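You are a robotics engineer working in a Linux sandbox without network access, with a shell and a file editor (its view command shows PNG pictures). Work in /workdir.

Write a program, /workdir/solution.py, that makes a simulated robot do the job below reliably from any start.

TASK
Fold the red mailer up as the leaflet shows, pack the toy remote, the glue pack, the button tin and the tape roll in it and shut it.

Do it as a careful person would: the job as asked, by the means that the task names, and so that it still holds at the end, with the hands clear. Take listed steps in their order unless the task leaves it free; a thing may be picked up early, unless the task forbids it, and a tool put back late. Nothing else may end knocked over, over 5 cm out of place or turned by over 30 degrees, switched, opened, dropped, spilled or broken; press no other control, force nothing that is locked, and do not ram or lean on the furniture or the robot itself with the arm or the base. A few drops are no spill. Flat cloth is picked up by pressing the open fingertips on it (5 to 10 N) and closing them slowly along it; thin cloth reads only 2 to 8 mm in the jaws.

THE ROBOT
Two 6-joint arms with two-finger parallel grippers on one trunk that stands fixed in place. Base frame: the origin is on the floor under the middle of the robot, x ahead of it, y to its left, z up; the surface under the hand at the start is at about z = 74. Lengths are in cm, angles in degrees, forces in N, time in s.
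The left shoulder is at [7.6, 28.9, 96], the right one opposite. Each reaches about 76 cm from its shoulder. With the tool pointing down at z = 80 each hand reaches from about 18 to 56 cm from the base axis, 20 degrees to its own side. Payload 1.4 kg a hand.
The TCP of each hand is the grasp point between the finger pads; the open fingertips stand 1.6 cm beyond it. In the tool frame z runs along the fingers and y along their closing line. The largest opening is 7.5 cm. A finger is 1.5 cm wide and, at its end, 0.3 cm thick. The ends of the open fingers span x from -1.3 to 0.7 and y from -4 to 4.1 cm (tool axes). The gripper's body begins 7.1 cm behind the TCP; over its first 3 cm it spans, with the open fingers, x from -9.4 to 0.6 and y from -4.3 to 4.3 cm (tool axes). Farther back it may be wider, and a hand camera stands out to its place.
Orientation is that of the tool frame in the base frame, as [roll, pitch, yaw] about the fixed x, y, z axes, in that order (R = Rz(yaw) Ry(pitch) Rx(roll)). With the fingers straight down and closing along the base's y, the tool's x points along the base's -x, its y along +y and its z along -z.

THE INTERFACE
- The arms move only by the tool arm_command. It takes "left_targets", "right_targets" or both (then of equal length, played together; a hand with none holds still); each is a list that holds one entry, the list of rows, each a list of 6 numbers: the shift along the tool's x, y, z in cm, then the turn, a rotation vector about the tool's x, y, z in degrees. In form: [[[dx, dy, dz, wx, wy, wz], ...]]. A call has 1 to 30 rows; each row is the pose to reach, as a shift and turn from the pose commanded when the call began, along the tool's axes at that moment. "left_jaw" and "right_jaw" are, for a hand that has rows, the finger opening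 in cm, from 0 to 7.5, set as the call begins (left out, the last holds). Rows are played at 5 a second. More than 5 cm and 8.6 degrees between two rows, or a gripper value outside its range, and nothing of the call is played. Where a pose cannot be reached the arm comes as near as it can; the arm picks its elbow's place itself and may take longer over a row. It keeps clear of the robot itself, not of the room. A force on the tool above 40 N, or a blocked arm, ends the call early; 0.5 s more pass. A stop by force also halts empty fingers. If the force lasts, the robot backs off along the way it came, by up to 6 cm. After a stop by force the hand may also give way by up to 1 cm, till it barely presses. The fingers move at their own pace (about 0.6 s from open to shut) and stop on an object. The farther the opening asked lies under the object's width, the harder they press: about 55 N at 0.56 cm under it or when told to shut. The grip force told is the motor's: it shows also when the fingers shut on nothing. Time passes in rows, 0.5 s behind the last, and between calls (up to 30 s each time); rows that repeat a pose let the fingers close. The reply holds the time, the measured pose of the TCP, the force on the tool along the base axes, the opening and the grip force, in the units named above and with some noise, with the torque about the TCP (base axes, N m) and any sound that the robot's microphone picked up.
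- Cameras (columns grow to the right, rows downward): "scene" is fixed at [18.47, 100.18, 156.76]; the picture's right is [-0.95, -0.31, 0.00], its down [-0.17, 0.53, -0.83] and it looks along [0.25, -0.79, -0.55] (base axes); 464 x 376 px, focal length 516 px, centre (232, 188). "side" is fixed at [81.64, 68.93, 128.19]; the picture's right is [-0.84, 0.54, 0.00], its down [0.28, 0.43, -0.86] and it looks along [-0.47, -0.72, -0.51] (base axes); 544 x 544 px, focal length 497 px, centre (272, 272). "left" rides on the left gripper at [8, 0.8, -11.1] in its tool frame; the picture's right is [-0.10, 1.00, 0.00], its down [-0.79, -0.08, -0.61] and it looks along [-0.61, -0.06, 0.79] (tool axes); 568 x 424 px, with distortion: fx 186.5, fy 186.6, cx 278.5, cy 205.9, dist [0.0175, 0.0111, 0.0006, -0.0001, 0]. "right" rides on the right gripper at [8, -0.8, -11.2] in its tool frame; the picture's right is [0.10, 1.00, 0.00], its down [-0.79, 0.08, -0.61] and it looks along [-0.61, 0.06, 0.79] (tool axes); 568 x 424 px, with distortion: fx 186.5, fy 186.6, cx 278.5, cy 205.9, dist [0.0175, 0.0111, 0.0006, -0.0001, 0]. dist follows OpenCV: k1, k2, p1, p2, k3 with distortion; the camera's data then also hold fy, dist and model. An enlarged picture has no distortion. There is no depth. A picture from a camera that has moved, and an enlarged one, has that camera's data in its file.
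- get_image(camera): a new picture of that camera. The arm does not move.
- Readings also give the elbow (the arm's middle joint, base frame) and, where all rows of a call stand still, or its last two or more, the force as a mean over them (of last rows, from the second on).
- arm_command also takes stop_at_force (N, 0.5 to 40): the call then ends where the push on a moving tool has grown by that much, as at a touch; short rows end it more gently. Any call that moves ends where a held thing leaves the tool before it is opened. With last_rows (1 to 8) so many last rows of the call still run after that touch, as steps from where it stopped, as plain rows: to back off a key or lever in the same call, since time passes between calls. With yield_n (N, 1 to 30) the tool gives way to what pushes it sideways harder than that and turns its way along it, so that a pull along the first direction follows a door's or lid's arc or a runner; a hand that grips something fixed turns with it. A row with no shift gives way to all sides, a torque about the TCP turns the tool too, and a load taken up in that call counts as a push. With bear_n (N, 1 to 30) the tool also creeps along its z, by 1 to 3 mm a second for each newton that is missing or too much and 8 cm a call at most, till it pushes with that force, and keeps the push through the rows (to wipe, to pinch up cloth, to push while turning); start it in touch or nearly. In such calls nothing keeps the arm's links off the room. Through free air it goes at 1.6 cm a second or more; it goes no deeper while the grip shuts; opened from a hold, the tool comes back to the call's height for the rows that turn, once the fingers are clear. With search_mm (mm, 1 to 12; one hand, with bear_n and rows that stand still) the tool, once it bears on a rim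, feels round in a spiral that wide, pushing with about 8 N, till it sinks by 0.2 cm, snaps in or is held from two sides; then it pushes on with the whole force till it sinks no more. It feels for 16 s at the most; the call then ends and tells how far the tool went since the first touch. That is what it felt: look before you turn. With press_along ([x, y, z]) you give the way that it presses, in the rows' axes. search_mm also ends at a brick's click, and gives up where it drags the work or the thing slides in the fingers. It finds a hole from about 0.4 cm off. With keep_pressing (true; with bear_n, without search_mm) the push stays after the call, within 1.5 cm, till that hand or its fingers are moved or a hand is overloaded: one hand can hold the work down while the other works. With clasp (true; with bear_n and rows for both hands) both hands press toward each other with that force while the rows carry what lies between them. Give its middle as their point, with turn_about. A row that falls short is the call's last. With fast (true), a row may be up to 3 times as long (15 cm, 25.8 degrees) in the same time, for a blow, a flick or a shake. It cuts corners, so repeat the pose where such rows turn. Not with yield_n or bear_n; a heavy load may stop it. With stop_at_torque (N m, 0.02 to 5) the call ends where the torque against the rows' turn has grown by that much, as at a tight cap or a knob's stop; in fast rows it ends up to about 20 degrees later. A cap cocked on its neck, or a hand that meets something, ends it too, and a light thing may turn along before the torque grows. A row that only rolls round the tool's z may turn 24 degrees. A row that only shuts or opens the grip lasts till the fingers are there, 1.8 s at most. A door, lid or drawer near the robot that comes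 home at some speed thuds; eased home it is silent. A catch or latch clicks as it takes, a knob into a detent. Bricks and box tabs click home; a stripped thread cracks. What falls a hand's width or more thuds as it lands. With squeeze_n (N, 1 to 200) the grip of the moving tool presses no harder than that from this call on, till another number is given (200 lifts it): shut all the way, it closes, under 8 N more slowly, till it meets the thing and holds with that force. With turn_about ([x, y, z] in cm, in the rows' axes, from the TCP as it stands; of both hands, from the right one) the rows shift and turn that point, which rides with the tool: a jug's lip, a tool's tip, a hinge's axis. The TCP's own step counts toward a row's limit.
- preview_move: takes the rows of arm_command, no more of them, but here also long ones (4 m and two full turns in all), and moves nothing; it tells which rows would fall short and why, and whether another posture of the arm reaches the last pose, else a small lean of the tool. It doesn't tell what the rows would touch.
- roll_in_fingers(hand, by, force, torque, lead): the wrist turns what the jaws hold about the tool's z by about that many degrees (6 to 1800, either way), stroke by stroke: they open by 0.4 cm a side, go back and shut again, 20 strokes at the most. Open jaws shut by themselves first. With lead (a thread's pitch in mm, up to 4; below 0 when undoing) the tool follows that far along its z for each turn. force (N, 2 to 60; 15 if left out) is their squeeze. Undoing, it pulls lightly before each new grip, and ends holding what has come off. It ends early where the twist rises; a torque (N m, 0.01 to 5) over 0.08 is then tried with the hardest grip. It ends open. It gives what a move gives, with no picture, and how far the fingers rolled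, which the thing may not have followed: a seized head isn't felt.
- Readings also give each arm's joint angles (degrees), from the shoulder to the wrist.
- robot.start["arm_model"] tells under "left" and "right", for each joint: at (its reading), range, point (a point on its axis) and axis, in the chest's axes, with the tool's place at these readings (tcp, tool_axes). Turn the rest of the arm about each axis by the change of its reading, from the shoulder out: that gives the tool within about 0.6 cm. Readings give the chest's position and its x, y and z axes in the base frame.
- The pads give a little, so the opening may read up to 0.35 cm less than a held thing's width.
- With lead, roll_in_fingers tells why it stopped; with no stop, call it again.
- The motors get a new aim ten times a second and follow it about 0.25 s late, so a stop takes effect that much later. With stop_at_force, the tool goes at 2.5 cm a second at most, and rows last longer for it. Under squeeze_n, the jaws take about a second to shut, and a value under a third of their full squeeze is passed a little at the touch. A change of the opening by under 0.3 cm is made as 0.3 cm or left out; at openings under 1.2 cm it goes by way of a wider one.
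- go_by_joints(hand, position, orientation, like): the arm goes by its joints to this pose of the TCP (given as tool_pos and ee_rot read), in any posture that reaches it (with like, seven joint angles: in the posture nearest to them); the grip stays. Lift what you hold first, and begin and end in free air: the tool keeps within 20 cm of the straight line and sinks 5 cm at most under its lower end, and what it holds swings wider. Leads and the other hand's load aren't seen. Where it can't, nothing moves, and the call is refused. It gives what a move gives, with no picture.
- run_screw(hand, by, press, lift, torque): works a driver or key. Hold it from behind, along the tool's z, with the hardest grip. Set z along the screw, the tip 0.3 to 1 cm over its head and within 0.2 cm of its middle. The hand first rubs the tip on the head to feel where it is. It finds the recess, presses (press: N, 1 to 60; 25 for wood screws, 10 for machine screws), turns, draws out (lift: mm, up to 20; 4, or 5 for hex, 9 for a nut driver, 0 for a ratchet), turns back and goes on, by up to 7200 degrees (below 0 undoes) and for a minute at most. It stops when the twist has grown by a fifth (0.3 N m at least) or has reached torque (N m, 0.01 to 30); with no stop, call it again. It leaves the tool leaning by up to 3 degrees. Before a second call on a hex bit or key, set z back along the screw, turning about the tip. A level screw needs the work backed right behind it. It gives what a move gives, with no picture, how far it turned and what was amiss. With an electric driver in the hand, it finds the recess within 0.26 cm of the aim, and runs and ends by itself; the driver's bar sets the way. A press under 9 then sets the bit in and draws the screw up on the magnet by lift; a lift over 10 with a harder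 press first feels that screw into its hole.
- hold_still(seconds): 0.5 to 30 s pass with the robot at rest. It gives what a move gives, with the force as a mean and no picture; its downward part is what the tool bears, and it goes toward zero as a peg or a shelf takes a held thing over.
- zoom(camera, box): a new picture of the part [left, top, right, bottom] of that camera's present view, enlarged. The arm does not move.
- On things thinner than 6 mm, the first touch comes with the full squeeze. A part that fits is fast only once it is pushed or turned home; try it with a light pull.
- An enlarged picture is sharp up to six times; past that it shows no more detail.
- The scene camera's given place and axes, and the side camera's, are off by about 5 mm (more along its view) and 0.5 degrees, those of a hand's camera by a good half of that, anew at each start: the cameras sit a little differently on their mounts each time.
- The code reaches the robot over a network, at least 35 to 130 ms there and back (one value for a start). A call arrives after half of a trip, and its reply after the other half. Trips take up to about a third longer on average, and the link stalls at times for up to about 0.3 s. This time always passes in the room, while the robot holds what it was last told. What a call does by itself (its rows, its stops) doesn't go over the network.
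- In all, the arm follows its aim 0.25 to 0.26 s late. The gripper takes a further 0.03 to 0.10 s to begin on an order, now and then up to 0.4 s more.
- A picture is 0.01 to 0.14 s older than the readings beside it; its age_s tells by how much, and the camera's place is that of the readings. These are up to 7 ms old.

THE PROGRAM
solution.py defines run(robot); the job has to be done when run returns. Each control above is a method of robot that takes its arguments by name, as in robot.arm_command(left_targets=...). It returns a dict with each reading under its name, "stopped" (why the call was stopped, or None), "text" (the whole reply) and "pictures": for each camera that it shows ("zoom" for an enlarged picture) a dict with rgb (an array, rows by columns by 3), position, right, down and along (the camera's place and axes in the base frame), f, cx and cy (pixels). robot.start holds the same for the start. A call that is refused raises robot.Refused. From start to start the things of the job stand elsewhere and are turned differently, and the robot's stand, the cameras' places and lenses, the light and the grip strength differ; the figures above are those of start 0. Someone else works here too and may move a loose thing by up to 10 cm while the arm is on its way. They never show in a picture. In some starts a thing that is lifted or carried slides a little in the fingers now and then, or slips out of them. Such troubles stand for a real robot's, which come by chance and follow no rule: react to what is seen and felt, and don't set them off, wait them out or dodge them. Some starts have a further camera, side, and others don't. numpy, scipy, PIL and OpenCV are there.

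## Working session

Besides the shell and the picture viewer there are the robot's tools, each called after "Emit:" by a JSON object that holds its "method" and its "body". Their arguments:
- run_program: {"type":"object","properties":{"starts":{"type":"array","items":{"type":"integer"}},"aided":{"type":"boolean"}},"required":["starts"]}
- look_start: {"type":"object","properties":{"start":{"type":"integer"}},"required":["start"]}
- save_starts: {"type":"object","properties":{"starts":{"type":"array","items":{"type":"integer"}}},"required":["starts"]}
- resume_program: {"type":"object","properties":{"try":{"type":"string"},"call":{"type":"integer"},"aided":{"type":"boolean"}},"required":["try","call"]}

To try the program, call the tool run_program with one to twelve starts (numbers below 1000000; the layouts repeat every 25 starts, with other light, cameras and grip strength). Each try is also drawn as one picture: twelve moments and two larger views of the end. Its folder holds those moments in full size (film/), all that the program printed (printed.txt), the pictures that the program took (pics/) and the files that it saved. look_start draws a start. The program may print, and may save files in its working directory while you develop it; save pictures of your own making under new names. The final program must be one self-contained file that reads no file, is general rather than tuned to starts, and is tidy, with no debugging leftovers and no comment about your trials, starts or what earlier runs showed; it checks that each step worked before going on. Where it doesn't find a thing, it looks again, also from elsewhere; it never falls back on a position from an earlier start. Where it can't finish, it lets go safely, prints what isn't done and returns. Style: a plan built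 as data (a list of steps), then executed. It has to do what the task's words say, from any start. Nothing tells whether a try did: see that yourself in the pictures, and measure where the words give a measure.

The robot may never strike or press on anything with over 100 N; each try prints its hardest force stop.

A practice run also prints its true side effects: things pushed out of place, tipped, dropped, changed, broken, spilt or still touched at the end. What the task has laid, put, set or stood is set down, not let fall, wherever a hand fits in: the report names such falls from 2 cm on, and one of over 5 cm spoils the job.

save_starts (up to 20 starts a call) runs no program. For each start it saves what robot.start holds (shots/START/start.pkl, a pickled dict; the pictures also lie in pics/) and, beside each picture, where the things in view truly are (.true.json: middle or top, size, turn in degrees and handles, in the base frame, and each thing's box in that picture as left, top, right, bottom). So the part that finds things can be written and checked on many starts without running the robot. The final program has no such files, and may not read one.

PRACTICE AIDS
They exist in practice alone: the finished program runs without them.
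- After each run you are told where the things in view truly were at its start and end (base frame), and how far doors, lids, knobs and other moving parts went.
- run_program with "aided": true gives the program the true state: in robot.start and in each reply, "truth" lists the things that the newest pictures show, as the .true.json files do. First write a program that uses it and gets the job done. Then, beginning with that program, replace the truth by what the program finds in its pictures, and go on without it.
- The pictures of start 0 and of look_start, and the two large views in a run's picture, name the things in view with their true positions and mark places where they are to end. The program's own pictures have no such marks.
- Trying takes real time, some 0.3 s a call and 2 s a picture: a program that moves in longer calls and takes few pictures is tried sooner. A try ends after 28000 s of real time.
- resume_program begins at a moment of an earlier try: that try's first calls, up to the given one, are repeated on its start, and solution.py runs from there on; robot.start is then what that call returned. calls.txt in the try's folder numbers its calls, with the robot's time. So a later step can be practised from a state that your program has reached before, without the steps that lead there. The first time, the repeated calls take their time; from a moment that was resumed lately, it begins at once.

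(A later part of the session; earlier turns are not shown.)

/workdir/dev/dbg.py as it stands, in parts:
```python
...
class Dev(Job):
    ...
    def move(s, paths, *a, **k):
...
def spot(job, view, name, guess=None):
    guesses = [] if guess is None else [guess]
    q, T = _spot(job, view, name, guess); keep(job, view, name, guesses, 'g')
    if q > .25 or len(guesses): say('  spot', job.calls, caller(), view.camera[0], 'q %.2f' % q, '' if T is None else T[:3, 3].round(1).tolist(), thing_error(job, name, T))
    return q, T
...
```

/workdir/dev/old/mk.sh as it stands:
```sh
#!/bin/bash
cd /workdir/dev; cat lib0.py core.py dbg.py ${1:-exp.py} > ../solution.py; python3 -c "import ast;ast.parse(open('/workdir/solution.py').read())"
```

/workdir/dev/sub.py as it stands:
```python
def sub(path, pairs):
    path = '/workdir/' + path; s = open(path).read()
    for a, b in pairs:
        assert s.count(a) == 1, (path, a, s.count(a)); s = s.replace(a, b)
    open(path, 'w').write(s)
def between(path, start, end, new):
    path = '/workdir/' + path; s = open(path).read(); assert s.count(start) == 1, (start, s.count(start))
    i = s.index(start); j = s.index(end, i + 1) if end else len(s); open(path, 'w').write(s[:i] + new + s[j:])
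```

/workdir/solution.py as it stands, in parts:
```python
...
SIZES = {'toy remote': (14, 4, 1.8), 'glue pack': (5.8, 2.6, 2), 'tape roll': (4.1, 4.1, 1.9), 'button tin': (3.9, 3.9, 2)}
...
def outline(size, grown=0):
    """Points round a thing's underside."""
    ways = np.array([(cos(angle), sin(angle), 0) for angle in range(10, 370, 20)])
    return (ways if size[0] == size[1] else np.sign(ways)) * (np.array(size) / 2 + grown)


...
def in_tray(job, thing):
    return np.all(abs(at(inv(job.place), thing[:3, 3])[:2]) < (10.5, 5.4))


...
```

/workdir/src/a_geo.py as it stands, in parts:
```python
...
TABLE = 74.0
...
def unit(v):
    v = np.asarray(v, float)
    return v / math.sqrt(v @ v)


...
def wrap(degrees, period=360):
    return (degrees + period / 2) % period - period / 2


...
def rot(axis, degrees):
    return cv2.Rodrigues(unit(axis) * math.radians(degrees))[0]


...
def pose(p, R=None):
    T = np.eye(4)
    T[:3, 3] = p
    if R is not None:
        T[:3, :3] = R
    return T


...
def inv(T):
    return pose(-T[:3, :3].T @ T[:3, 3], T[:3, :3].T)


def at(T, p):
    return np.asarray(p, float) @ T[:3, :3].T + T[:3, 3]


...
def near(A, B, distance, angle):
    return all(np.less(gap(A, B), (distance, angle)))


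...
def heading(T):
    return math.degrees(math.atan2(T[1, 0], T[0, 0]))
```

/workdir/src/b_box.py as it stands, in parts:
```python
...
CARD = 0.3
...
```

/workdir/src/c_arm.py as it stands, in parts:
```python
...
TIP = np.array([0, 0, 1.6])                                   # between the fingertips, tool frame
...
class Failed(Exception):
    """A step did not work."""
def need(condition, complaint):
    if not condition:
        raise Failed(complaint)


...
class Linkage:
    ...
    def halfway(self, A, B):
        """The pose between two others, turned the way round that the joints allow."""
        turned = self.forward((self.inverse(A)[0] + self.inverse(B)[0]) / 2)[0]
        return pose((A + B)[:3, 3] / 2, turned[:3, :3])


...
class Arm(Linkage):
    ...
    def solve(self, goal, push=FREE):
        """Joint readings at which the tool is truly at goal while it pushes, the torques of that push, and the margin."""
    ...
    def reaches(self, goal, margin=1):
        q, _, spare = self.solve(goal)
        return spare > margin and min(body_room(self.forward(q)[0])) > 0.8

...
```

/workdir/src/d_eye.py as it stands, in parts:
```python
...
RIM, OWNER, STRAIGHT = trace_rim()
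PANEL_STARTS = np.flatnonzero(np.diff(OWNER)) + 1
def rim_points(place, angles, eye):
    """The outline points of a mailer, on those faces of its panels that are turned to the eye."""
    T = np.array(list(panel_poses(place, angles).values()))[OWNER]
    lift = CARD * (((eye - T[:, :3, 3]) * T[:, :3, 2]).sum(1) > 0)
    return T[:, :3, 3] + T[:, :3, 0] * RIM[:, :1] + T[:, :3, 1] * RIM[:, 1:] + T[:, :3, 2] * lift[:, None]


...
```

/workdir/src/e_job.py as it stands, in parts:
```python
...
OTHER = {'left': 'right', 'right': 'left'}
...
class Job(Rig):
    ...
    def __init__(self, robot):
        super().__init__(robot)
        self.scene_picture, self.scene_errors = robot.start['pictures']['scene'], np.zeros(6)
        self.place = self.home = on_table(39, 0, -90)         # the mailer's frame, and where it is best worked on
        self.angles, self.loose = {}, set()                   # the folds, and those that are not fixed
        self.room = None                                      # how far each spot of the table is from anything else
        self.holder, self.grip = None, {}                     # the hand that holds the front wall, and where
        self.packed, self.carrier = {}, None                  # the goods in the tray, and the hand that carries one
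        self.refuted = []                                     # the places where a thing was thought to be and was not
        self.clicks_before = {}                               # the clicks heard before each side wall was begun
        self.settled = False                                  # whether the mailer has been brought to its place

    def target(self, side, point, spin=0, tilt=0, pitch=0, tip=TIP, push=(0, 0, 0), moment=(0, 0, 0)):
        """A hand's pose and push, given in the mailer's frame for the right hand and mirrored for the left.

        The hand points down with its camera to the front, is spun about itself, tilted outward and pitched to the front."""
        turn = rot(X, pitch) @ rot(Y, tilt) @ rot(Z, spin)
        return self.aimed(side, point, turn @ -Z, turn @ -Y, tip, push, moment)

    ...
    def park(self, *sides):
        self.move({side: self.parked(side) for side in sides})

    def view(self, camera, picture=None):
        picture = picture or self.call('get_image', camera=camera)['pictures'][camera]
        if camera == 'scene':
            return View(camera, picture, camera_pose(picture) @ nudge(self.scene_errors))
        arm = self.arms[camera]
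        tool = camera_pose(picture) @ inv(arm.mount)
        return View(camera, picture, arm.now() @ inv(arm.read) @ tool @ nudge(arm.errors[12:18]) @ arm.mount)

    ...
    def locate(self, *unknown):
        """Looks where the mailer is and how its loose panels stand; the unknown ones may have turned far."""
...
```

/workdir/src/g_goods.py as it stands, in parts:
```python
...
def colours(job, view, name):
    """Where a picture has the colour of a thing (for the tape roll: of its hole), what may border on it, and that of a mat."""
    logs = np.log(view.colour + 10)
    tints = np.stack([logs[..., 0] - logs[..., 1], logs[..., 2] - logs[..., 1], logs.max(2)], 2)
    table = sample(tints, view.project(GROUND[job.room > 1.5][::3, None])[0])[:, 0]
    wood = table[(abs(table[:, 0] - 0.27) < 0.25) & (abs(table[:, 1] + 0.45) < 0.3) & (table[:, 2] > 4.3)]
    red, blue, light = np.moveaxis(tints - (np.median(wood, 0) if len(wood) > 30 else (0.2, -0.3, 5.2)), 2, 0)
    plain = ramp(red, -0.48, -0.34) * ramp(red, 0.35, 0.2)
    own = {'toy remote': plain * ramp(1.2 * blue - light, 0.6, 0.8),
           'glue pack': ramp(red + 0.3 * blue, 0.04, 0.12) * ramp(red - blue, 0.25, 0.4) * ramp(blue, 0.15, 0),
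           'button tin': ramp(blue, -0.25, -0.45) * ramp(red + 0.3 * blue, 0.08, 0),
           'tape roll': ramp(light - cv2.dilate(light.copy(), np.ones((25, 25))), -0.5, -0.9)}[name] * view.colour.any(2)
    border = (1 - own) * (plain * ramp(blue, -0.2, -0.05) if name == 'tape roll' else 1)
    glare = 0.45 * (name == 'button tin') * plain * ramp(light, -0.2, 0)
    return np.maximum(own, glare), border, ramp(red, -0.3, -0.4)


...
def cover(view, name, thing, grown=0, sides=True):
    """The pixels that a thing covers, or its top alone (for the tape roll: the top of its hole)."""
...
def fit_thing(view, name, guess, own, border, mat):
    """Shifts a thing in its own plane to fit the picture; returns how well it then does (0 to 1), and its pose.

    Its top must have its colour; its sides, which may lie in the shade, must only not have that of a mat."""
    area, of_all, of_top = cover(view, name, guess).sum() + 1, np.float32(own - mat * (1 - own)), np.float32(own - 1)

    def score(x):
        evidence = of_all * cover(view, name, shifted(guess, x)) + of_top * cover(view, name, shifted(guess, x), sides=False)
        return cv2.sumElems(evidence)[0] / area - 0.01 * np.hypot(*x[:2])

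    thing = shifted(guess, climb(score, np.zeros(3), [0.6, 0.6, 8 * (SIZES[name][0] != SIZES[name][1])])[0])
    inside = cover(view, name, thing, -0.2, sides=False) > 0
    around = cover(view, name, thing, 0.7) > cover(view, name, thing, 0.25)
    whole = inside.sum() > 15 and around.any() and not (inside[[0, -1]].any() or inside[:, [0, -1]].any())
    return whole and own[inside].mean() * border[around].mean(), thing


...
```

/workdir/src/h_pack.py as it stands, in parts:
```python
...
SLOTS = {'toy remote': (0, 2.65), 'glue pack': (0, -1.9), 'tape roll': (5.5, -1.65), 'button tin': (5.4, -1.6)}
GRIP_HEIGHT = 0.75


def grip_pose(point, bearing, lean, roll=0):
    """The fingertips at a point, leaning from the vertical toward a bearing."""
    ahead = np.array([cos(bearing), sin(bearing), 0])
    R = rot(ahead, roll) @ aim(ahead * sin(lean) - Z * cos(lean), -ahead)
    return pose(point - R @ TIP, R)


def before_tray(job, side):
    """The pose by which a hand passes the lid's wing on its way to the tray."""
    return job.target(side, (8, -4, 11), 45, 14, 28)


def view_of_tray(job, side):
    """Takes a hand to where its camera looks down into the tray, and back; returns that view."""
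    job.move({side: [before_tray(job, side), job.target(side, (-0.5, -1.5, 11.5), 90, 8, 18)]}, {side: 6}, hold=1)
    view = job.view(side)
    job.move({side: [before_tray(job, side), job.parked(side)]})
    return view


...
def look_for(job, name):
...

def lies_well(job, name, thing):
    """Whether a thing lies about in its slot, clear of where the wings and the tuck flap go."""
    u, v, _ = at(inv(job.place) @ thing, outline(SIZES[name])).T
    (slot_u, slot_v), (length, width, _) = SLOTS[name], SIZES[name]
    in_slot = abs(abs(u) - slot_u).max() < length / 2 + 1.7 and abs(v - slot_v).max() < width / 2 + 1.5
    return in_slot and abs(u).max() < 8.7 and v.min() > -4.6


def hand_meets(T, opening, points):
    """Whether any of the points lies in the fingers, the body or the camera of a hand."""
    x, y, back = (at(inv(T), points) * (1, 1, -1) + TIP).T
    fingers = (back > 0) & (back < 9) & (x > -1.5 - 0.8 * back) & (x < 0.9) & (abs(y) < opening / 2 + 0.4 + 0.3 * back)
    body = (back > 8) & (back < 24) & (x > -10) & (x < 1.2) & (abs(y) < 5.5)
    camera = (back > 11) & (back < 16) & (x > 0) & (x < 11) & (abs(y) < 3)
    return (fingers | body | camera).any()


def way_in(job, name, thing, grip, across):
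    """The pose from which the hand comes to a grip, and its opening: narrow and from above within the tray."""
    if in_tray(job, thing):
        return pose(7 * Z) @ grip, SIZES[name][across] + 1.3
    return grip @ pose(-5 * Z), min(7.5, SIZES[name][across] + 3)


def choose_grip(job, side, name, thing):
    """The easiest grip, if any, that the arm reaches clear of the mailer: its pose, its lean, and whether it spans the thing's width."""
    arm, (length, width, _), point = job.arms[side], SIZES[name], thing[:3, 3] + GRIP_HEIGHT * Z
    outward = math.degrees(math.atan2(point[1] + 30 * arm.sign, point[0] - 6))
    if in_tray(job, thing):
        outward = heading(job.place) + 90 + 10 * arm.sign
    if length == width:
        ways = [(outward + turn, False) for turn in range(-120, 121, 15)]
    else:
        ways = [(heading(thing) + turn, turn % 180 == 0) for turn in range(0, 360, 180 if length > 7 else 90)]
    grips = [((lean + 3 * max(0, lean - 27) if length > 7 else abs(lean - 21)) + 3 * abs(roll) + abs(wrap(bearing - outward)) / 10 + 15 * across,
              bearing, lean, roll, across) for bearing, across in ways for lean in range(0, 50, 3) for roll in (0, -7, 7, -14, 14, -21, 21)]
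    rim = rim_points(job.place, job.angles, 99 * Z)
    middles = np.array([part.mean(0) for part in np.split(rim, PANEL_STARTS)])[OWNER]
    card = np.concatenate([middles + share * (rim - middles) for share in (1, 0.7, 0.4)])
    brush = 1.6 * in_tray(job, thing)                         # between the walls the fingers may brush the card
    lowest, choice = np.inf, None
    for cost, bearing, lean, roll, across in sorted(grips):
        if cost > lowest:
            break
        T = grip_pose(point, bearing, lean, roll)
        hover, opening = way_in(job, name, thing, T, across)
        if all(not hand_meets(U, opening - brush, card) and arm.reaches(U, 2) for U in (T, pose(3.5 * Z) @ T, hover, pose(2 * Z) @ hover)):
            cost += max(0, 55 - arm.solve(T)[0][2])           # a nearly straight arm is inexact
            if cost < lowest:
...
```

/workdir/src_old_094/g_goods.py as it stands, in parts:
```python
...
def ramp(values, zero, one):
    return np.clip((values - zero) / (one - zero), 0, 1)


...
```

View /tmp/o.png

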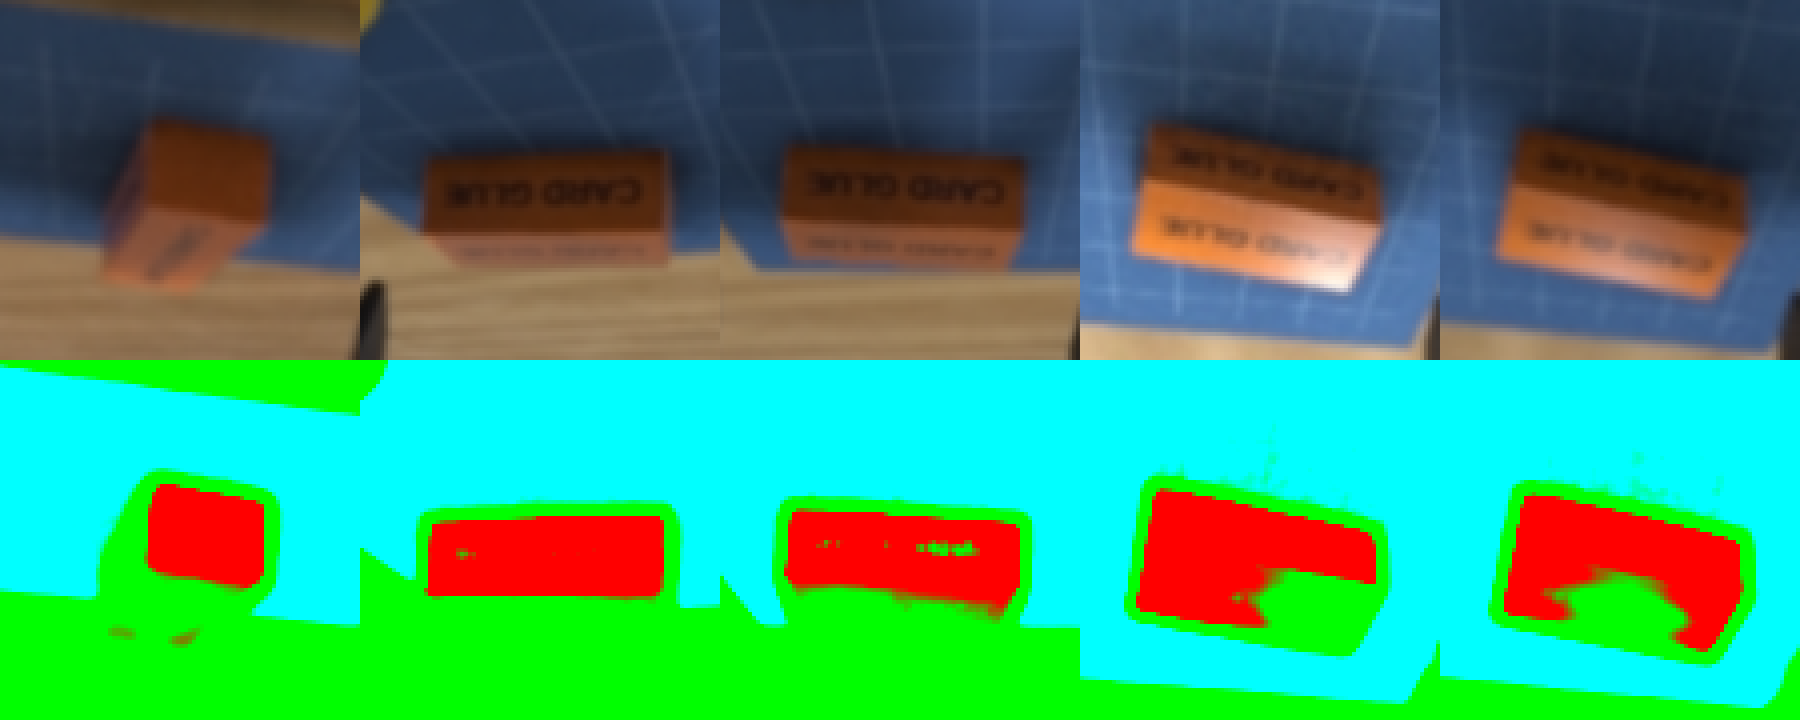

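```bash
cd /workdir; python3 - <<'E'
exec(open('/workdir/dev/sub.py').read())
sub('src/g_goods.py', [("""    glare = 0.45 * (name == 'button tin') * plain * ramp(light, -0.2, 0)
    return np.maximum(own, glare), border""", """    sheen = {'button tin': plain * ramp(light, -0.2, 0), 'glue pack': ramp(red, 0.02, 0.1) * ramp(blue, 0.38, 0.3)}.get(name, 0)
    return np.maximum(own, 0.45 * sheen), border"""),
("""    inside = cover(view, name, thing, -0.2, sides=False) > 0
""", """    inside, top = (cover(view, name, thing, -0.2, sides) > 0 for sides in (True, False))
"""), ("whole = inside.sum() > 15", "whole = top.sum() > 15"), ("whole and own[inside].mean() * border", "whole and max(own[inside].mean(), own[top].mean()) * border")])
E
python3 dev/t12.py 099 100 101 103 | grep -v "button tin tray q"
```

```text
toy remote far   34 q [0.76 0.78 0.82] bias [-0.05  0.  ] sd [0.22 0.24] max [0.58 0.62] yaw 3 false []
toy remote close 38 q [0.73 0.82 0.86] bias [ 0.1  -0.03] sd [0.38 0.24] max [1.86 0.87] yaw 1 false []
toy remote tray  40 q [0.79 0.82 0.84] bias [-0.24  0.14] sd [0.15 0.11] max [0.8  0.46] yaw 1 false []
glue pack  far   48 q [0.37 0.8  0.93] bias [-0.14  0.05] sd [0.29 0.33] max [1.23 1.43] yaw 82 false [0.44 0.44 0.45 0.46]
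glue pack  close 43 q [0.71 0.8  0.92] bias [-0.01  0.04] sd [0.2  0.15] max [0.64 0.41] yaw 8 false []
glue pack  tray  38 q [0.71 0.86 0.97] bias [-0.1   0.06] sd [0.47 0.11] max [1.9  0.57] yaw 25 false []
tape roll  far   35 q [0.35 0.67 0.86] bias [-0.01 -0.  ] sd [0.61 0.22] max [3.38 0.76]  false [0.51 0.52 0.53 0.55]
tape roll  close 29 q [0.69 0.98 1.  ] bias [ 0.06 -0.14] sd [0.17 0.13] max [0.39 0.45]  false [0.45 0.47 0.47 0.49]
tape roll  tray  34 q [0.76 0.81 0.87] bias [-0.26  0.08] sd [0.08 0.06] max [0.4  0.25]  false []
button tin far   32 q [0.76 0.92 0.99] bias [-0.02  0.02] sd [0.14 0.1 ] max [0.41 0.3 ]  false []
button tin close 32 q [0.91 0.94 1.  ] bias [-0.07  0.08] sd [0.11 0.1 ] max [0.26 0.32]  false []
button tin tray  55 q [0.62 0.8  0.9 ] bias [-0.27  0.24] sd [0.41 0.29] max [1.31 1.14]  false []
101_start19/g432l.pkl toy remote close q 0.73 [-1.86  0.87] -1
103_start28/g505l.pkl glue pack tray q 0.85 [1.9  0.01] 25
103_start28/g505r.pkl glue pack tray q 0.71 [1.68 0.57] 3
103_start49/g444r.pkl toy remote tray q 0.83 [-0.8  -0.01] 1
```

```bash
cd /workdir; python3 - <<'E'
exec(open('/workdir/dev/sub.py').read())
between('src/h_pack.py', "def lies_well(", None, '''def hand_meets(T, opening, points):
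    """Whether any of the points lies in the fingers, the body or the camera of a hand."""
    x, y, back = (at(inv(T), points) * (1, 1, -1) + TIP).T
    fingers = (back > 0) & (back < 9) & (x > -1.5 - 0.8 * back) & (x < 0.9) & (abs(y) < opening / 2 + 0.4 + 0.3 * back)
    body = (back > 8) & (back < 24) & (x > -10) & (x < 1.2) & (abs(y) < 5.5)
    camera = (back > 11) & (back < 16) & (x > 0) & (x < 11) & (abs(y) < 3)
    return (fingers | body | camera).any()


def choose_grip(job, side, name, thing):
    """The easiest grip that the arm reaches clear of the mailer: its pose, its lean, and whether it spans the thing's width."""
    arm, (length, width, _), point = job.arms[side], SIZES[name], thing[:3, 3] + GRIP_HEIGHT * Z
    outward = math.degrees(math.atan2(point[1] + 30 * arm.sign, point[0] - 6))
    if length == width:
        ways = [(outward + turn, False) for turn in range(-120, 121, 15)]
    else:
        ways = [(heading(thing) + turn, turn % 180 == 0) for turn in range(0, 360, 180 if length > 7 else 90)]
    leans = {lean: lean + 3 * max(0, lean - 27) if length > 7 else abs(lean - 21) for lean in range(0, 50, 3)}
    grips = [(leans[lean] + 3 * abs(roll) + abs(wrap(bearing - outward)) / 10 + 15 * across, bearing, lean, roll, across)
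             for bearing, across in ways for lean in leans for roll in range(-21, 22, 7)]
    rim = rim_points(job.place, job.angles, 99 * Z)
    middles = np.array([part.mean(0) for part in np.split(rim, PANEL_STARTS)])[OWNER]
    card = np.concatenate([middles + share * (rim - middles) for share in (1, 0.7, 0.4)])
    lowest, choice = np.inf, None
    for cost, bearing, lean, roll, across in sorted(grips):
        if cost > lowest:
            break
        T = grip_pose(point, bearing, lean, roll)
        if all(not hand_meets(U, 7, card) and arm.reaches(U, 2) for U in (T, pose(3.5 * Z) @ T, T @ HOVER, pose(2 * Z) @ T @ HOVER)):
            cost += max(0, 55 - arm.solve(T)[0][2])           # a nearly straight arm is inexact
            if cost < lowest:
                lowest, choice = cost, (T, lean, across)
    need(choice, f'the {name} is out of reach')
    return choice


def pick_up(job, side, name, thing):
    """Looks at a thing from close by and grips it gently; returns the grip's lean and whether it spans the width."""
    T, lean, across = choose_grip(job, side, name, thing)
    for _ in range(4):
        job.move({side: [pose(2 * Z) @ T @ HOVER, T @ HOVER]}, {side: 7.5}, hold=1)
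        quality, seen = spot(job, job.view(side), name, thing)
        if quality < 0.5:
            job.refuted.append(thing)
            raise Failed(f'the {name} is not where it was seen')
        before, thing = T, seen
        T, lean, across = choose_grip(job, side, name, thing)
        if near(before, T, 1.5, 9):
            break
    job.move({side: T @ HOVER}, {side: min(7.5, SIZES[name][across] + 3)})
    job.move({side: T}, step=1.2, hold=1)
    job.move({side: T}, hold=1)
    job.move({side: T}, {side: 0}, hold=10, squeeze_n=10)
    need(SIZES[name][across] - 0.9 < job.arms[side].width < SIZES[name][across] + 1, f'the hand missed the {name}')
    job.carrier = side
    return lean, across


def slot(job, side, name):
    """Where a thing is to lie, in the mailer's frame as mirrored for this hand."""
    u, v = SLOTS[name]
    taken = any(abs(other - job.arms[side].sign * u) < 2.5 for other in job.packed.values())
    return -u if taken else u, v


def put_in(job, side, name, lean, across):
    """Carries the gripped thing over the wall, sets it down on the floor and lets go; returns where it should lie."""
    arm, size, (u, v) = job.arms[side], SIZES[name], slot(job, side, name)
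    way = (90, min(lean, 27), 22) if across else (0, -1.4 * u, 21)
    above, inside, low = (-0.5, 0.4, 1.6) if size[0] > 7 else (-3.8, -2.5, -2.4) if not across else (-2, -1.9, -1.9)
    grasp, held = inv(grip_pose(GRIP_HEIGHT * Z, 0, lean)) @ pose(0, rot(Z, 0 if across else 90)), arm.width

    def carried(v, z, u=1.1 * u):
        T = job.target(side, (u, v, z), *way, tip=grasp[:3, 3] * (1, arm.sign, 1))[0]
        return pose((TABLE + z - at(T @ grasp, outline(size))[:, 2].min()) * Z) @ T

    def carry(path, **options):
        job.move({side: path}, **options)
        need(arm.width > held - 0.7, f'the {name} slipped out of the fingers')

    out = abs(at(inv(job.place) @ arm.goal, TIP)[0])
    if out > 16:
        lifted, beside = pose(3.5 * Z) @ arm.goal, carried(-6, 4.3, 26)
        round_the_lid = pose(arm.sign * np.clip(29 - out, 0, 5) * job.place[:3, 0]) @ arm.halfway(lifted, beside)
        carry([pose(1.5 * Z) @ arm.goal, lifted, round_the_lid, beside])
        carry([carried(-6, 7.5, 23), carried(-5, 7.5, u + 5.5), carried(above, 7.5)])
    else:
        carry([pose(2 * Z) @ arm.goal, pose(8 * Z) @ arm.goal, carried(above, 7.5)])
    over, down = carried(v, 0.8, u), carried(v, CARD, u)
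    carry([carried(inside, 6.3), carried(low, 2.5), carried((low + v) / 2, 1.1), over], step=1, hold=2)
    carry([over], hold=2)
    carry([down, (down, np.r_[-1.5 * Z, 0, 0, 0])], hold=1)
    job.carrier = None
    job.move({side: down}, {side: max(held, size[across]) + 0.7}, hold=3, squeeze_n=200)
    job.move({side: [carried((v + low) / 2, 2.5, u), carried(inside, 6.3), carried(above, 8.5)]}, step=1.5)
    return job.place @ pose([arm.sign * u, v, CARD])


def slide_in_tray(job, side, name, start, end):
    """Presses the shut fingertips on a thing (on the tape roll's ring) and slides it along the floor."""
    way = unit(np.subtract(end, start))

    def on_top(point, over=0, down=0, pull=0):
        u, v = point + way * 1.3 * (name == 'tape roll')
        return job.target(side, (u, v, CARD + SIZES[name][2] + over), 90, 6, np.interp(v, (-3, 2.6), (4, 22)), push=(*pull * way, -down))

    job.move({side: [before_tray(job, side), on_top(start * (1, 0.4), 7), on_top(start, 4), on_top(start, 0.8)]}, {side: 0})
    job.move({side: [on_top(start), on_top(start, 0, 4), on_top(start, 0, 4, 2), on_top(end, 0, 4, 2), on_top(end, 0, 4), on_top(end),
                     on_top(end, 2)]}, step=0.6)
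    job.move({side: [on_top(end, 4), on_top(np.multiply(end, (1, 0.4)), 7)]})


def pack(job, name):
    """Finds a thing and puts it in the tray; looks how it lies there and, if need be, slides it into its slot."""
    job.locate()
    thing = look_for(job, name)
    side = 'left' if thing[1, 3] > job.place[1, 3] else 'right'
    job.park(OTHER[side])
    if not in_tray(job, thing):
        thing = put_in(job, side, name, *pick_up(job, side, name, thing))
    for slides_left in (2, 1, 0):
        quality, thing = spot(job, view_of_tray(job, side), name, thing)
        need(quality > 0.3 and in_tray(job, thing), f'the {name} is not in the tray')
        seen = at(inv(job.place), thing[:3, 3])[:2] * (job.arms[side].sign, 1)
        if not slides_left or np.all(abs(seen - slot(job, side, name)) < (1.1, 0.85)):
            break
        slide_in_tray(job, side, name, seen, slot(job, side, name))
    job.packed[name] = job.arms[side].sign * seen[0]
''')
sub('src/h_pack.py', [("GRIP_HEIGHT = 0.75\n", "GRIP_HEIGHT, HOVER = 0.75, pose(-5 * Z)\n"),
("""    taken = any(abs(other - job.arms[side].sign * u) < 2.5 for other in job.packed.values())
""", """    taken = any(abs(other - job.arms[side].sign * u) < 2.5 for other in job.packed.values())
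""")])
sub('src/e_job.py', [("# the goods in the tray, and the hand that carries one", "# how far to the right the packed goods lie, and the hand that carries one")])
E
sed -n 1,50p src/h_pack.py
```

```text
# ---------------------------------------------------------------- packing

SLOTS = {'toy remote': (0, 2.65), 'glue pack': (0, -1.9), 'tape roll': (5.5, -1.65), 'button tin': (5.4, -1.6)}
GRIP_HEIGHT, HOVER = 0.75, pose(-5 * Z)


def grip_pose(point, bearing, lean, roll=0):
    """The fingertips at a point, leaning from the vertical toward a bearing."""
    ahead = np.array([cos(bearing), sin(bearing), 0])
    R = rot(ahead, roll) @ aim(ahead * sin(lean) - Z * cos(lean), -ahead)
    return pose(point - R @ TIP, R)


def before_tray(job, side):
    """The pose by which a hand passes the lid's wing on its way to the tray."""
    return job.target(side, (8, -4, 11), 45, 14, 28)


def view_of_tray(job, side):
    """Takes a hand to where its camera looks down into the tray, and back; returns that view."""
    job.move({side: [before_tray(job, side), job.target(side, (-0.5, -1.5, 11.5), 90, 8, 18)]}, {side: 6}, hold=1)
    view = job.view(side)
    job.move({side: [before_tray(job, side), job.parked(side)]})
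    return view


def lookouts(job):
    """Takes the hands from one lookout over the table to the next; gives the views at each."""
    for x, y, z, bearing, lean in ((42, 30, 18, 0, 10), (54, 46, 16, 5, 22), (59, 28, 15, -5, 30), (36, 46, 18, 25, 10)):
        job.move({side: grip_pose((x, -arm.sign * y, TABLE + z), -arm.sign * bearing, lean) for side, arm in job.arms.items()},
                 dict.fromkeys(SIDES, 0), hold=1)
        yield list(map(job.view, SIDES))
    job.park(*SIDES)
    yield list(map(job.view, SIDES))
    for side in SIDES:
        yield [view_of_tray(job, side)]


def look_for(job, name):
    fits = []
    for views in lookouts(job):
        fits += [spot(job, view, name) for view in views]
        best = max(fits, key=lambda fit: credit(job, *fit))
        if credit(job, *best) > 0.68:
            break
    need(best[0] > 0.4, f'the {name} is not seen')
    return best[1]
```

```bash
cd /workdir; ls; wc -l src/*.py; cat dev/mk.sh; cat dev/exp.py; ls runs | tail -20
```

```text
dev
pics
runs
shots
solution.py
src
src_old_083
src_old_093
src_old_094
src_old_098
src_old_099
src_old_101
start0
tools
  109 src/a_geo.py
   49 src/b_box.py
  258 src/c_arm.py
  196 src/d_eye.py
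  220 src/e_job.py
  429 src/f_fold.py
   93 src/g_goods.py
  178 src/h_pack.py
  153 src/i_shut.py
  102 src/y_plan.py
    5 src/z_run.py
 1792 total
#!/bin/bash
cd /workdir; cat src/[a-y]_*.py dev/dbg.py dev/${1:-exp.py} > solution.py; python3 -c "import ast;ast.parse(open('/workdir/solution.py').read())"
def run(robot):
    drive(Dev(robot))
100_start7
101_start10
101_start12
101_start17
101_start19
101_start20
101_start21
101_start22
101_start23
101_start24
101_start4
101_start7
101_start8
102_start24
103_start19
103_start28
103_start29
103_start36
103_start49
103_start7
```

```bash
cd /workdir; cat src/h_pack.py; cat src/y_plan.py src/z_run.py
```

```text
# ---------------------------------------------------------------- packing

SLOTS = {'toy remote': (0, 2.65), 'glue pack': (0, -1.9), 'tape roll': (5.5, -1.65), 'button tin': (5.4, -1.6)}
GRIP_HEIGHT, HOVER = 0.75, pose(-5 * Z)


def grip_pose(point, bearing, lean, roll=0):
    """The fingertips at a point, leaning from the vertical toward a bearing."""
    ahead = np.array([cos(bearing), sin(bearing), 0])
    R = rot(ahead, roll) @ aim(ahead * sin(lean) - Z * cos(lean), -ahead)
    return pose(point - R @ TIP, R)


def before_tray(job, side):
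    """The pose by which a hand passes the lid's wing on its way to the tray."""
    return job.target(side, (8, -4, 11), 45, 14, 28)


def view_of_tray(job, side):
    """Takes a hand to where its camera looks down into the tray, and back; returns that view."""
    job.move({side: [before_tray(job, side), job.target(side, (-0.5, -1.5, 11.5), 90, 8, 18)]}, {side: 6}, hold=1)
    view = job.view(side)
    job.move({side: [before_tray(job, side), job.parked(side)]})
    return view


def lookouts(job):
    """Takes the hands from one lookout over the table to the next; gives the views at each."""
    for x, y, z, bearing, lean in ((42, 30, 18, 0, 10), (54, 46, 16, 5, 22), (59, 28, 15, -5, 30), (36, 46, 18, 25, 10)):
        job.move({side: grip_pose((x, -arm.sign * y, TABLE + z), -arm.sign * bearing, lean) for side, arm in job.arms.items()},
                 dict.fromkeys(SIDES, 0), hold=1)
        yield list(map(job.view, SIDES))
    job.park(*SIDES)
    yield list(map(job.view, SIDES))
    for side in SIDES:
        yield [view_of_tray(job, side)]


def look_for(job, name):
    fits = []
    for views in lookouts(job):
        fits += [spot(job, view, name) for view in views]
        best = max(fits, key=lambda fit: credit(job, *fit))
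        if credit(job, *best) > 0.68:
            break
    need(best[0] > 0.4, f'the {name} is not seen')
    return best[1]


def hand_meets(T, opening, points):
    """Whether any of the points lies in the fingers, the body or the camera of a hand."""
    x, y, back = (at(inv(T), points) * (1, 1, -1) + TIP).T
    fingers = (back > 0) & (back < 9) & (x > -1.5 - 0.8 * back) & (x < 0.9) & (abs(y) < opening / 2 + 0.4 + 0.3 * back)
    body = (back > 8) & (back < 24) & (x > -10) & (x < 1.2) & (abs(y) < 5.5)
    camera = (back > 11) & (back < 16) & (x > 0) & (x < 11) & (abs(y) < 3)
    return (fingers | body | camera).any()


def choose_grip(job, side, name, thing):
    """The easiest grip that the arm reaches clear of the mailer: its pose, its lean, and whether it spans the thing's width."""
    arm, (length, width, _), point = job.arms[side], SIZES[name], thing[:3, 3] + GRIP_HEIGHT * Z
    outward = math.degrees(math.atan2(point[1] + 30 * arm.sign, point[0] - 6))
    if length == width:
        ways = [(outward + turn, False) for turn in range(-120, 121, 15)]
    else:
        ways = [(heading(thing) + turn, turn % 180 == 0) for turn in range(0, 360, 180 if length > 7 else 90)]
    leans = {lean: lean + 3 * max(0, lean - 27) if length > 7 else abs(lean - 21) for lean in range(0, 50, 3)}
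    grips = [(leans[lean] + 3 * abs(roll) + abs(wrap(bearing - outward)) / 10 + 15 * across, bearing, lean, roll, across)
             for bearing, across in ways for lean in leans for roll in range(-21, 22, 7)]
    rim = rim_points(job.place, job.angles, 99 * Z)
    middles = np.array([part.mean(0) for part in np.split(rim, PANEL_STARTS)])[OWNER]
    card = np.concatenate([middles + share * (rim - middles) for share in (1, 0.7, 0.4)])
    lowest, choice = np.inf, None
    for cost, bearing, lean, roll, across in sorted(grips):
        if cost > lowest:
            break
        T = grip_pose(point, bearing, lean, roll)
        if all(not hand_meets(U, 7, card) and arm.reaches(U, 2) for U in (T, pose(3.5 * Z) @ T, T @ HOVER, pose(2 * Z) @ T @ HOVER)):
            cost += max(0, 55 - arm.solve(T)[0][2])           # a nearly straight arm is inexact
            if cost < lowest:
                lowest, choice = cost, (T, lean, across)
    need(choice, f'the {name} is out of reach')
    return choice


def pick_up(job, side, name, thing):
    """Looks at a thing from close by and grips it gently; returns the grip's lean and whether it spans the width."""
    T, lean, across = choose_grip(job, side, name, thing)
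    for _ in range(4):
        job.move({side: [pose(2 * Z) @ T @ HOVER, T @ HOVER]}, {side: 7.5}, hold=1)
        quality, seen = spot(job, job.view(side), name, thing)
        if quality < 0.5:
            job.refuted.append(thing)
            raise Failed(f'the {name} is not where it was seen')
        before, thing = T, seen
        T, lean, across = choose_grip(job, side, name, thing)
        if near(before, T, 1.5, 9):
            break
    job.move({side: T @ HOVER}, {side: min(7.5, SIZES[name][across] + 3)})
    job.move({side: T}, step=1.2, hold=1)
    job.move({side: T}, hold=1)
    job.move({side: T}, {side: 0}, hold=10, squeeze_n=10)
    need(SIZES[name][across] - 0.9 < job.arms[side].width < SIZES[name][across] + 1, f'the hand missed the {name}')
    job.carrier = side
    return lean, across


def slot(job, side, name):
    """Where a thing is to lie, in the mailer's frame as mirrored for this hand."""
    u, v = SLOTS[name]
    taken = any(abs(other - job.arms[side].sign * u) < 2.5 for other in job.packed.values())
    return -u if taken else u, v


def put_in(job, side, name, lean, across):
    """Carries the gripped thing over the wall, sets it down on the floor and lets go; returns where it should lie."""
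    arm, size, (u, v) = job.arms[side], SIZES[name], slot(job, side, name)
    way = (90, min(lean, 27), 22) if across else (0, -1.4 * u, 21)
    above, inside, low = (-0.5, 0.4, 1.6) if size[0] > 7 else (-3.8, -2.5, -2.4) if not across else (-2, -1.9, -1.9)
    grasp, held = inv(grip_pose(GRIP_HEIGHT * Z, 0, lean)) @ pose(0, rot(Z, 0 if across else 90)), arm.width

    def carried(v, z, u=1.1 * u):
        T = job.target(side, (u, v, z), *way, tip=grasp[:3, 3] * (1, arm.sign, 1))[0]
        return pose((TABLE + z - at(T @ grasp, outline(size))[:, 2].min()) * Z) @ T

    def carry(path, **options):
        job.move({side: path}, **options)
        need(arm.width > held - 0.7, f'the {name} slipped out of the fingers')

    out = abs(at(inv(job.place) @ arm.goal, TIP)[0])
    if out > 16:
        lifted, beside = pose(3.5 * Z) @ arm.goal, carried(-6, 4.3, 26)
        round_the_lid = pose(arm.sign * np.clip(29 - out, 0, 5) * job.place[:3, 0]) @ arm.halfway(lifted, beside)
        carry([pose(1.5 * Z) @ arm.goal, lifted, round_the_lid, beside])
        carry([carried(-6, 7.5, 23), carried(-5, 7.5, u + 5.5), carried(above, 7.5)])
    else:
        carry([pose(2 * Z) @ arm.goal, pose(8 * Z) @ arm.goal, carried(above, 7.5)])
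    over, down = carried(v, 0.8, u), carried(v, CARD, u)
    carry([carried(inside, 6.3), carried(low, 2.5), carried((low + v) / 2, 1.1), over], step=1, hold=2)
    carry([over], hold=2)
    carry([down, (down, np.r_[-1.5 * Z, 0, 0, 0])], hold=1)
    job.carrier = None
    job.move({side: down}, {side: max(held, size[across]) + 0.7}, hold=3, squeeze_n=200)
    job.move({side: [carried((v + low) / 2, 2.5, u), carried(inside, 6.3), carried(above, 8.5)]}, step=1.5)
    return job.place @ pose([arm.sign * u, v, CARD])


def slide_in_tray(job, side, name, start, end):
    """Presses the shut fingertips on a thing (on the tape roll's ring) and slides it along the floor."""
    way = unit(np.subtract(end, start))

    def on_top(point, over=0, down=0, pull=0):
        u, v = point + way * 1.3 * (name == 'tape roll')
        return job.target(side, (u, v, CARD + SIZES[name][2] + over), 90, 6, np.interp(v, (-3, 2.6), (4, 22)), push=(*pull * way, -down))

    job.move({side: [before_tray(job, side), on_top(start * (1, 0.4), 7), on_top(start, 4), on_top(start, 0.8)]}, {side: 0})
    job.move({side: [on_top(start), on_top(start, 0, 4), on_top(start, 0, 4, 2), on_top(end, 0, 4, 2), on_top(end, 0, 4), on_top(end),
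                     on_top(end, 2)]}, step=0.6)
    job.move({side: [on_top(end, 4), on_top(np.multiply(end, (1, 0.4)), 7)]})


def pack(job, name):
    """Finds a thing and puts it in the tray; looks how it lies there and, if need be, slides it into its slot."""
    job.locate()
    thing = look_for(job, name)
    side = 'left' if thing[1, 3] > job.place[1, 3] else 'right'
    job.park(OTHER[side])
    if not in_tray(job, thing):
        thing = put_in(job, side, name, *pick_up(job, side, name, thing))
    for slides_left in (2, 1, 0):
        quality, thing = spot(job, view_of_tray(job, side), name, thing)
        need(quality > 0.3 and in_tray(job, thing), f'the {name} is not in the tray')
        seen = at(inv(job.place), thing[:3, 3])[:2] * (job.arms[side].sign, 1)
        if not slides_left or np.all(abs(seen - slot(job, side, name)) < (1.1, 0.85)):
            break
        slide_in_tray(job, side, name, seen, slot(job, side, name))
    job.packed[name] = job.arms[side].sign * seen[0]

# ---------------------------------------------------------------- when a step fails

def let_go(job):
    """Sets down what is carried, opens the hands and draws them back."""
    for side, arm in job.arms.items():
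        with contextlib.suppress(Failed, job.robot.Refused):
            if job.carrier == side and arm.width > 1.4:
                job.move({side: pose((TABLE + MAT + GRIP_HEIGHT - at(arm.goal, TIP)[2]) * Z) @ arm.goal}, step=1, stop_at_force=12)
        out, _, height = abs(at(inv(job.place) @ arm.now(), TIP))
        with contextlib.suppress(Failed, job.robot.Refused):
            job.move({side: arm.now()}, hold=2)
            job.move({side: arm.goal}, {side: 7.5 if height > 9 else min(7.5, arm.width + 2.5)}, hold=3, squeeze_n=200)
        with contextlib.suppress(Failed, job.robot.Refused):
            if height < 9 or out < 16:
                back = arm.goal @ pose(-4.5 * Z)
                raised = pose(np.clip((12 if out < 26 else 3) - height, 0, 8) * Z) @ back
                job.move({side: [back, raised, pose(arm.sign * max(0, 14 - out) * job.place[:3, 0]) @ raised]}, step=1.5)
    job.holder = job.carrier = None
    for side in SIDES:
        with contextlib.suppress(Failed, job.robot.Refused):
            job.park(side)
        with contextlib.suppress(Failed, job.robot.Refused):
            job.rejoin(side)


def recover(job):
    """Lets go, looks how the mailer now lies and stands, and brings it back to its place if it has been moved."""
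    let_go(job)
    if job.room is None:
        return
    job.settled = False
    if job.angles.get('back', 0) > 10 and not clicked(job, 'right'):
        job.tell_apart(dict(floor=0, back=82), dict(floor=14, back=46), dict(floor=18, back=18))
        job.locate('floor', 'back')
    elif job.angles.get('tuck', 0) > 40:
        look_at_lid(job)
    else:
        job.locate(*sorted(job.loose))
    if not near(job.place, job.home, 2.5, 6) and job.angles.get('lid', 0) < 20:
        if job.angles.get('front', 0) < 55:
            square_up(job)
        else:
            recentre(job, 'right' if job.place[1, 3] < job.home[1, 3] else 'left')
            let_go(job)
    job.settled = True


# ---------------------------------------------------------------- the plan

TRIES = 4
# what is to be done, how many steps to go back by if it fails, the action and its arguments
PLAN = [
    ('find the blank and calibrate the hands on it', 0, survey),
    ('square the blank up', 0, square_up),
    ('lift the right front ear', 0, lift_ear, 'right'),
    ('lift the front wall', 1, lift_front, 'right'),
    ('stand the front wall up', 2, stand_front, 'right'),
    ('fold the left front ear in', 0, fold_front_ear, 'left'),
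    ('fold the left back ear in', 0, fold_back_ear, 'left'),
    ('loosen the left side', 0, loosen_strip, 'left'),
    ('put the blank straight', 0, recentre, 'right'),
    ('fold the right front ear in', 0, fold_front_ear, 'right'),
    ('fold the right back ear in', 0, fold_back_ear, 'right'),
    ('loosen the right side', 0, loosen_strip, 'right'),
    ('put the blank straight again', 0, recentre, 'left'),
    ('raise the back wall', 0, raise_back, 'right'),
    ('roll the right side wall in', 1, close_side, 'right'),
    ('let go of the back wall', 0, leave_back, 'right'),
    ('roll the left side wall in', 0, close_side, 'left'),
    ('let go of the tray', 0, finish_tray),
    ('pack the toy remote', 0, pack, 'toy remote'),
    ('pack the glue pack', 0, pack, 'glue pack'),
    ('pack the button tin', 0, pack, 'button tin'),
    ('pack the tape roll', 0, pack, 'tape roll'),
    ('fold the left wing in', 0, turn_wing, 'left'),
    ('crease the left wing', 1, crease_wing, 'left'),
    ('fold the right wing in', 0, turn_wing, 'right'),
    ('crease the right wing', 1, crease_wing, 'right'),
    ('crease the tuck flap', 0, crease_tuck, 'right'),
    ('shut the lid', 0, shut_lid, 'right'),
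]


def execute(job, number=0):
    """Works through the plan; after a failure it lets go, looks again and retries. Returns the steps that are not done."""
    failures, shaken = [0] * len(PLAN), False
    while number < len(PLAN):
        what, back, action, *arguments = PLAN[number]
        try:
            if shaken:
                recover(job)
            action(job, *arguments)
            number, shaken = number + 1, False
        except (Failed, job.robot.Refused, np.linalg.LinAlgError, ValueError, cv2.error) as trouble:
            print(f'Trying to {what}: {trouble}.')
            failures[number] += 1
            if failures[number] == TRIES:
                let_go(job)
                break
            number, shaken = number - back, True
    return [step[0] for step in PLAN[number:]]


def run(robot):
    left_to_do = execute(Job(robot))
    print('Not done: ' + '; '.join(left_to_do) + '.' if left_to_do else 'The mailer is folded, packed and shut.')
```

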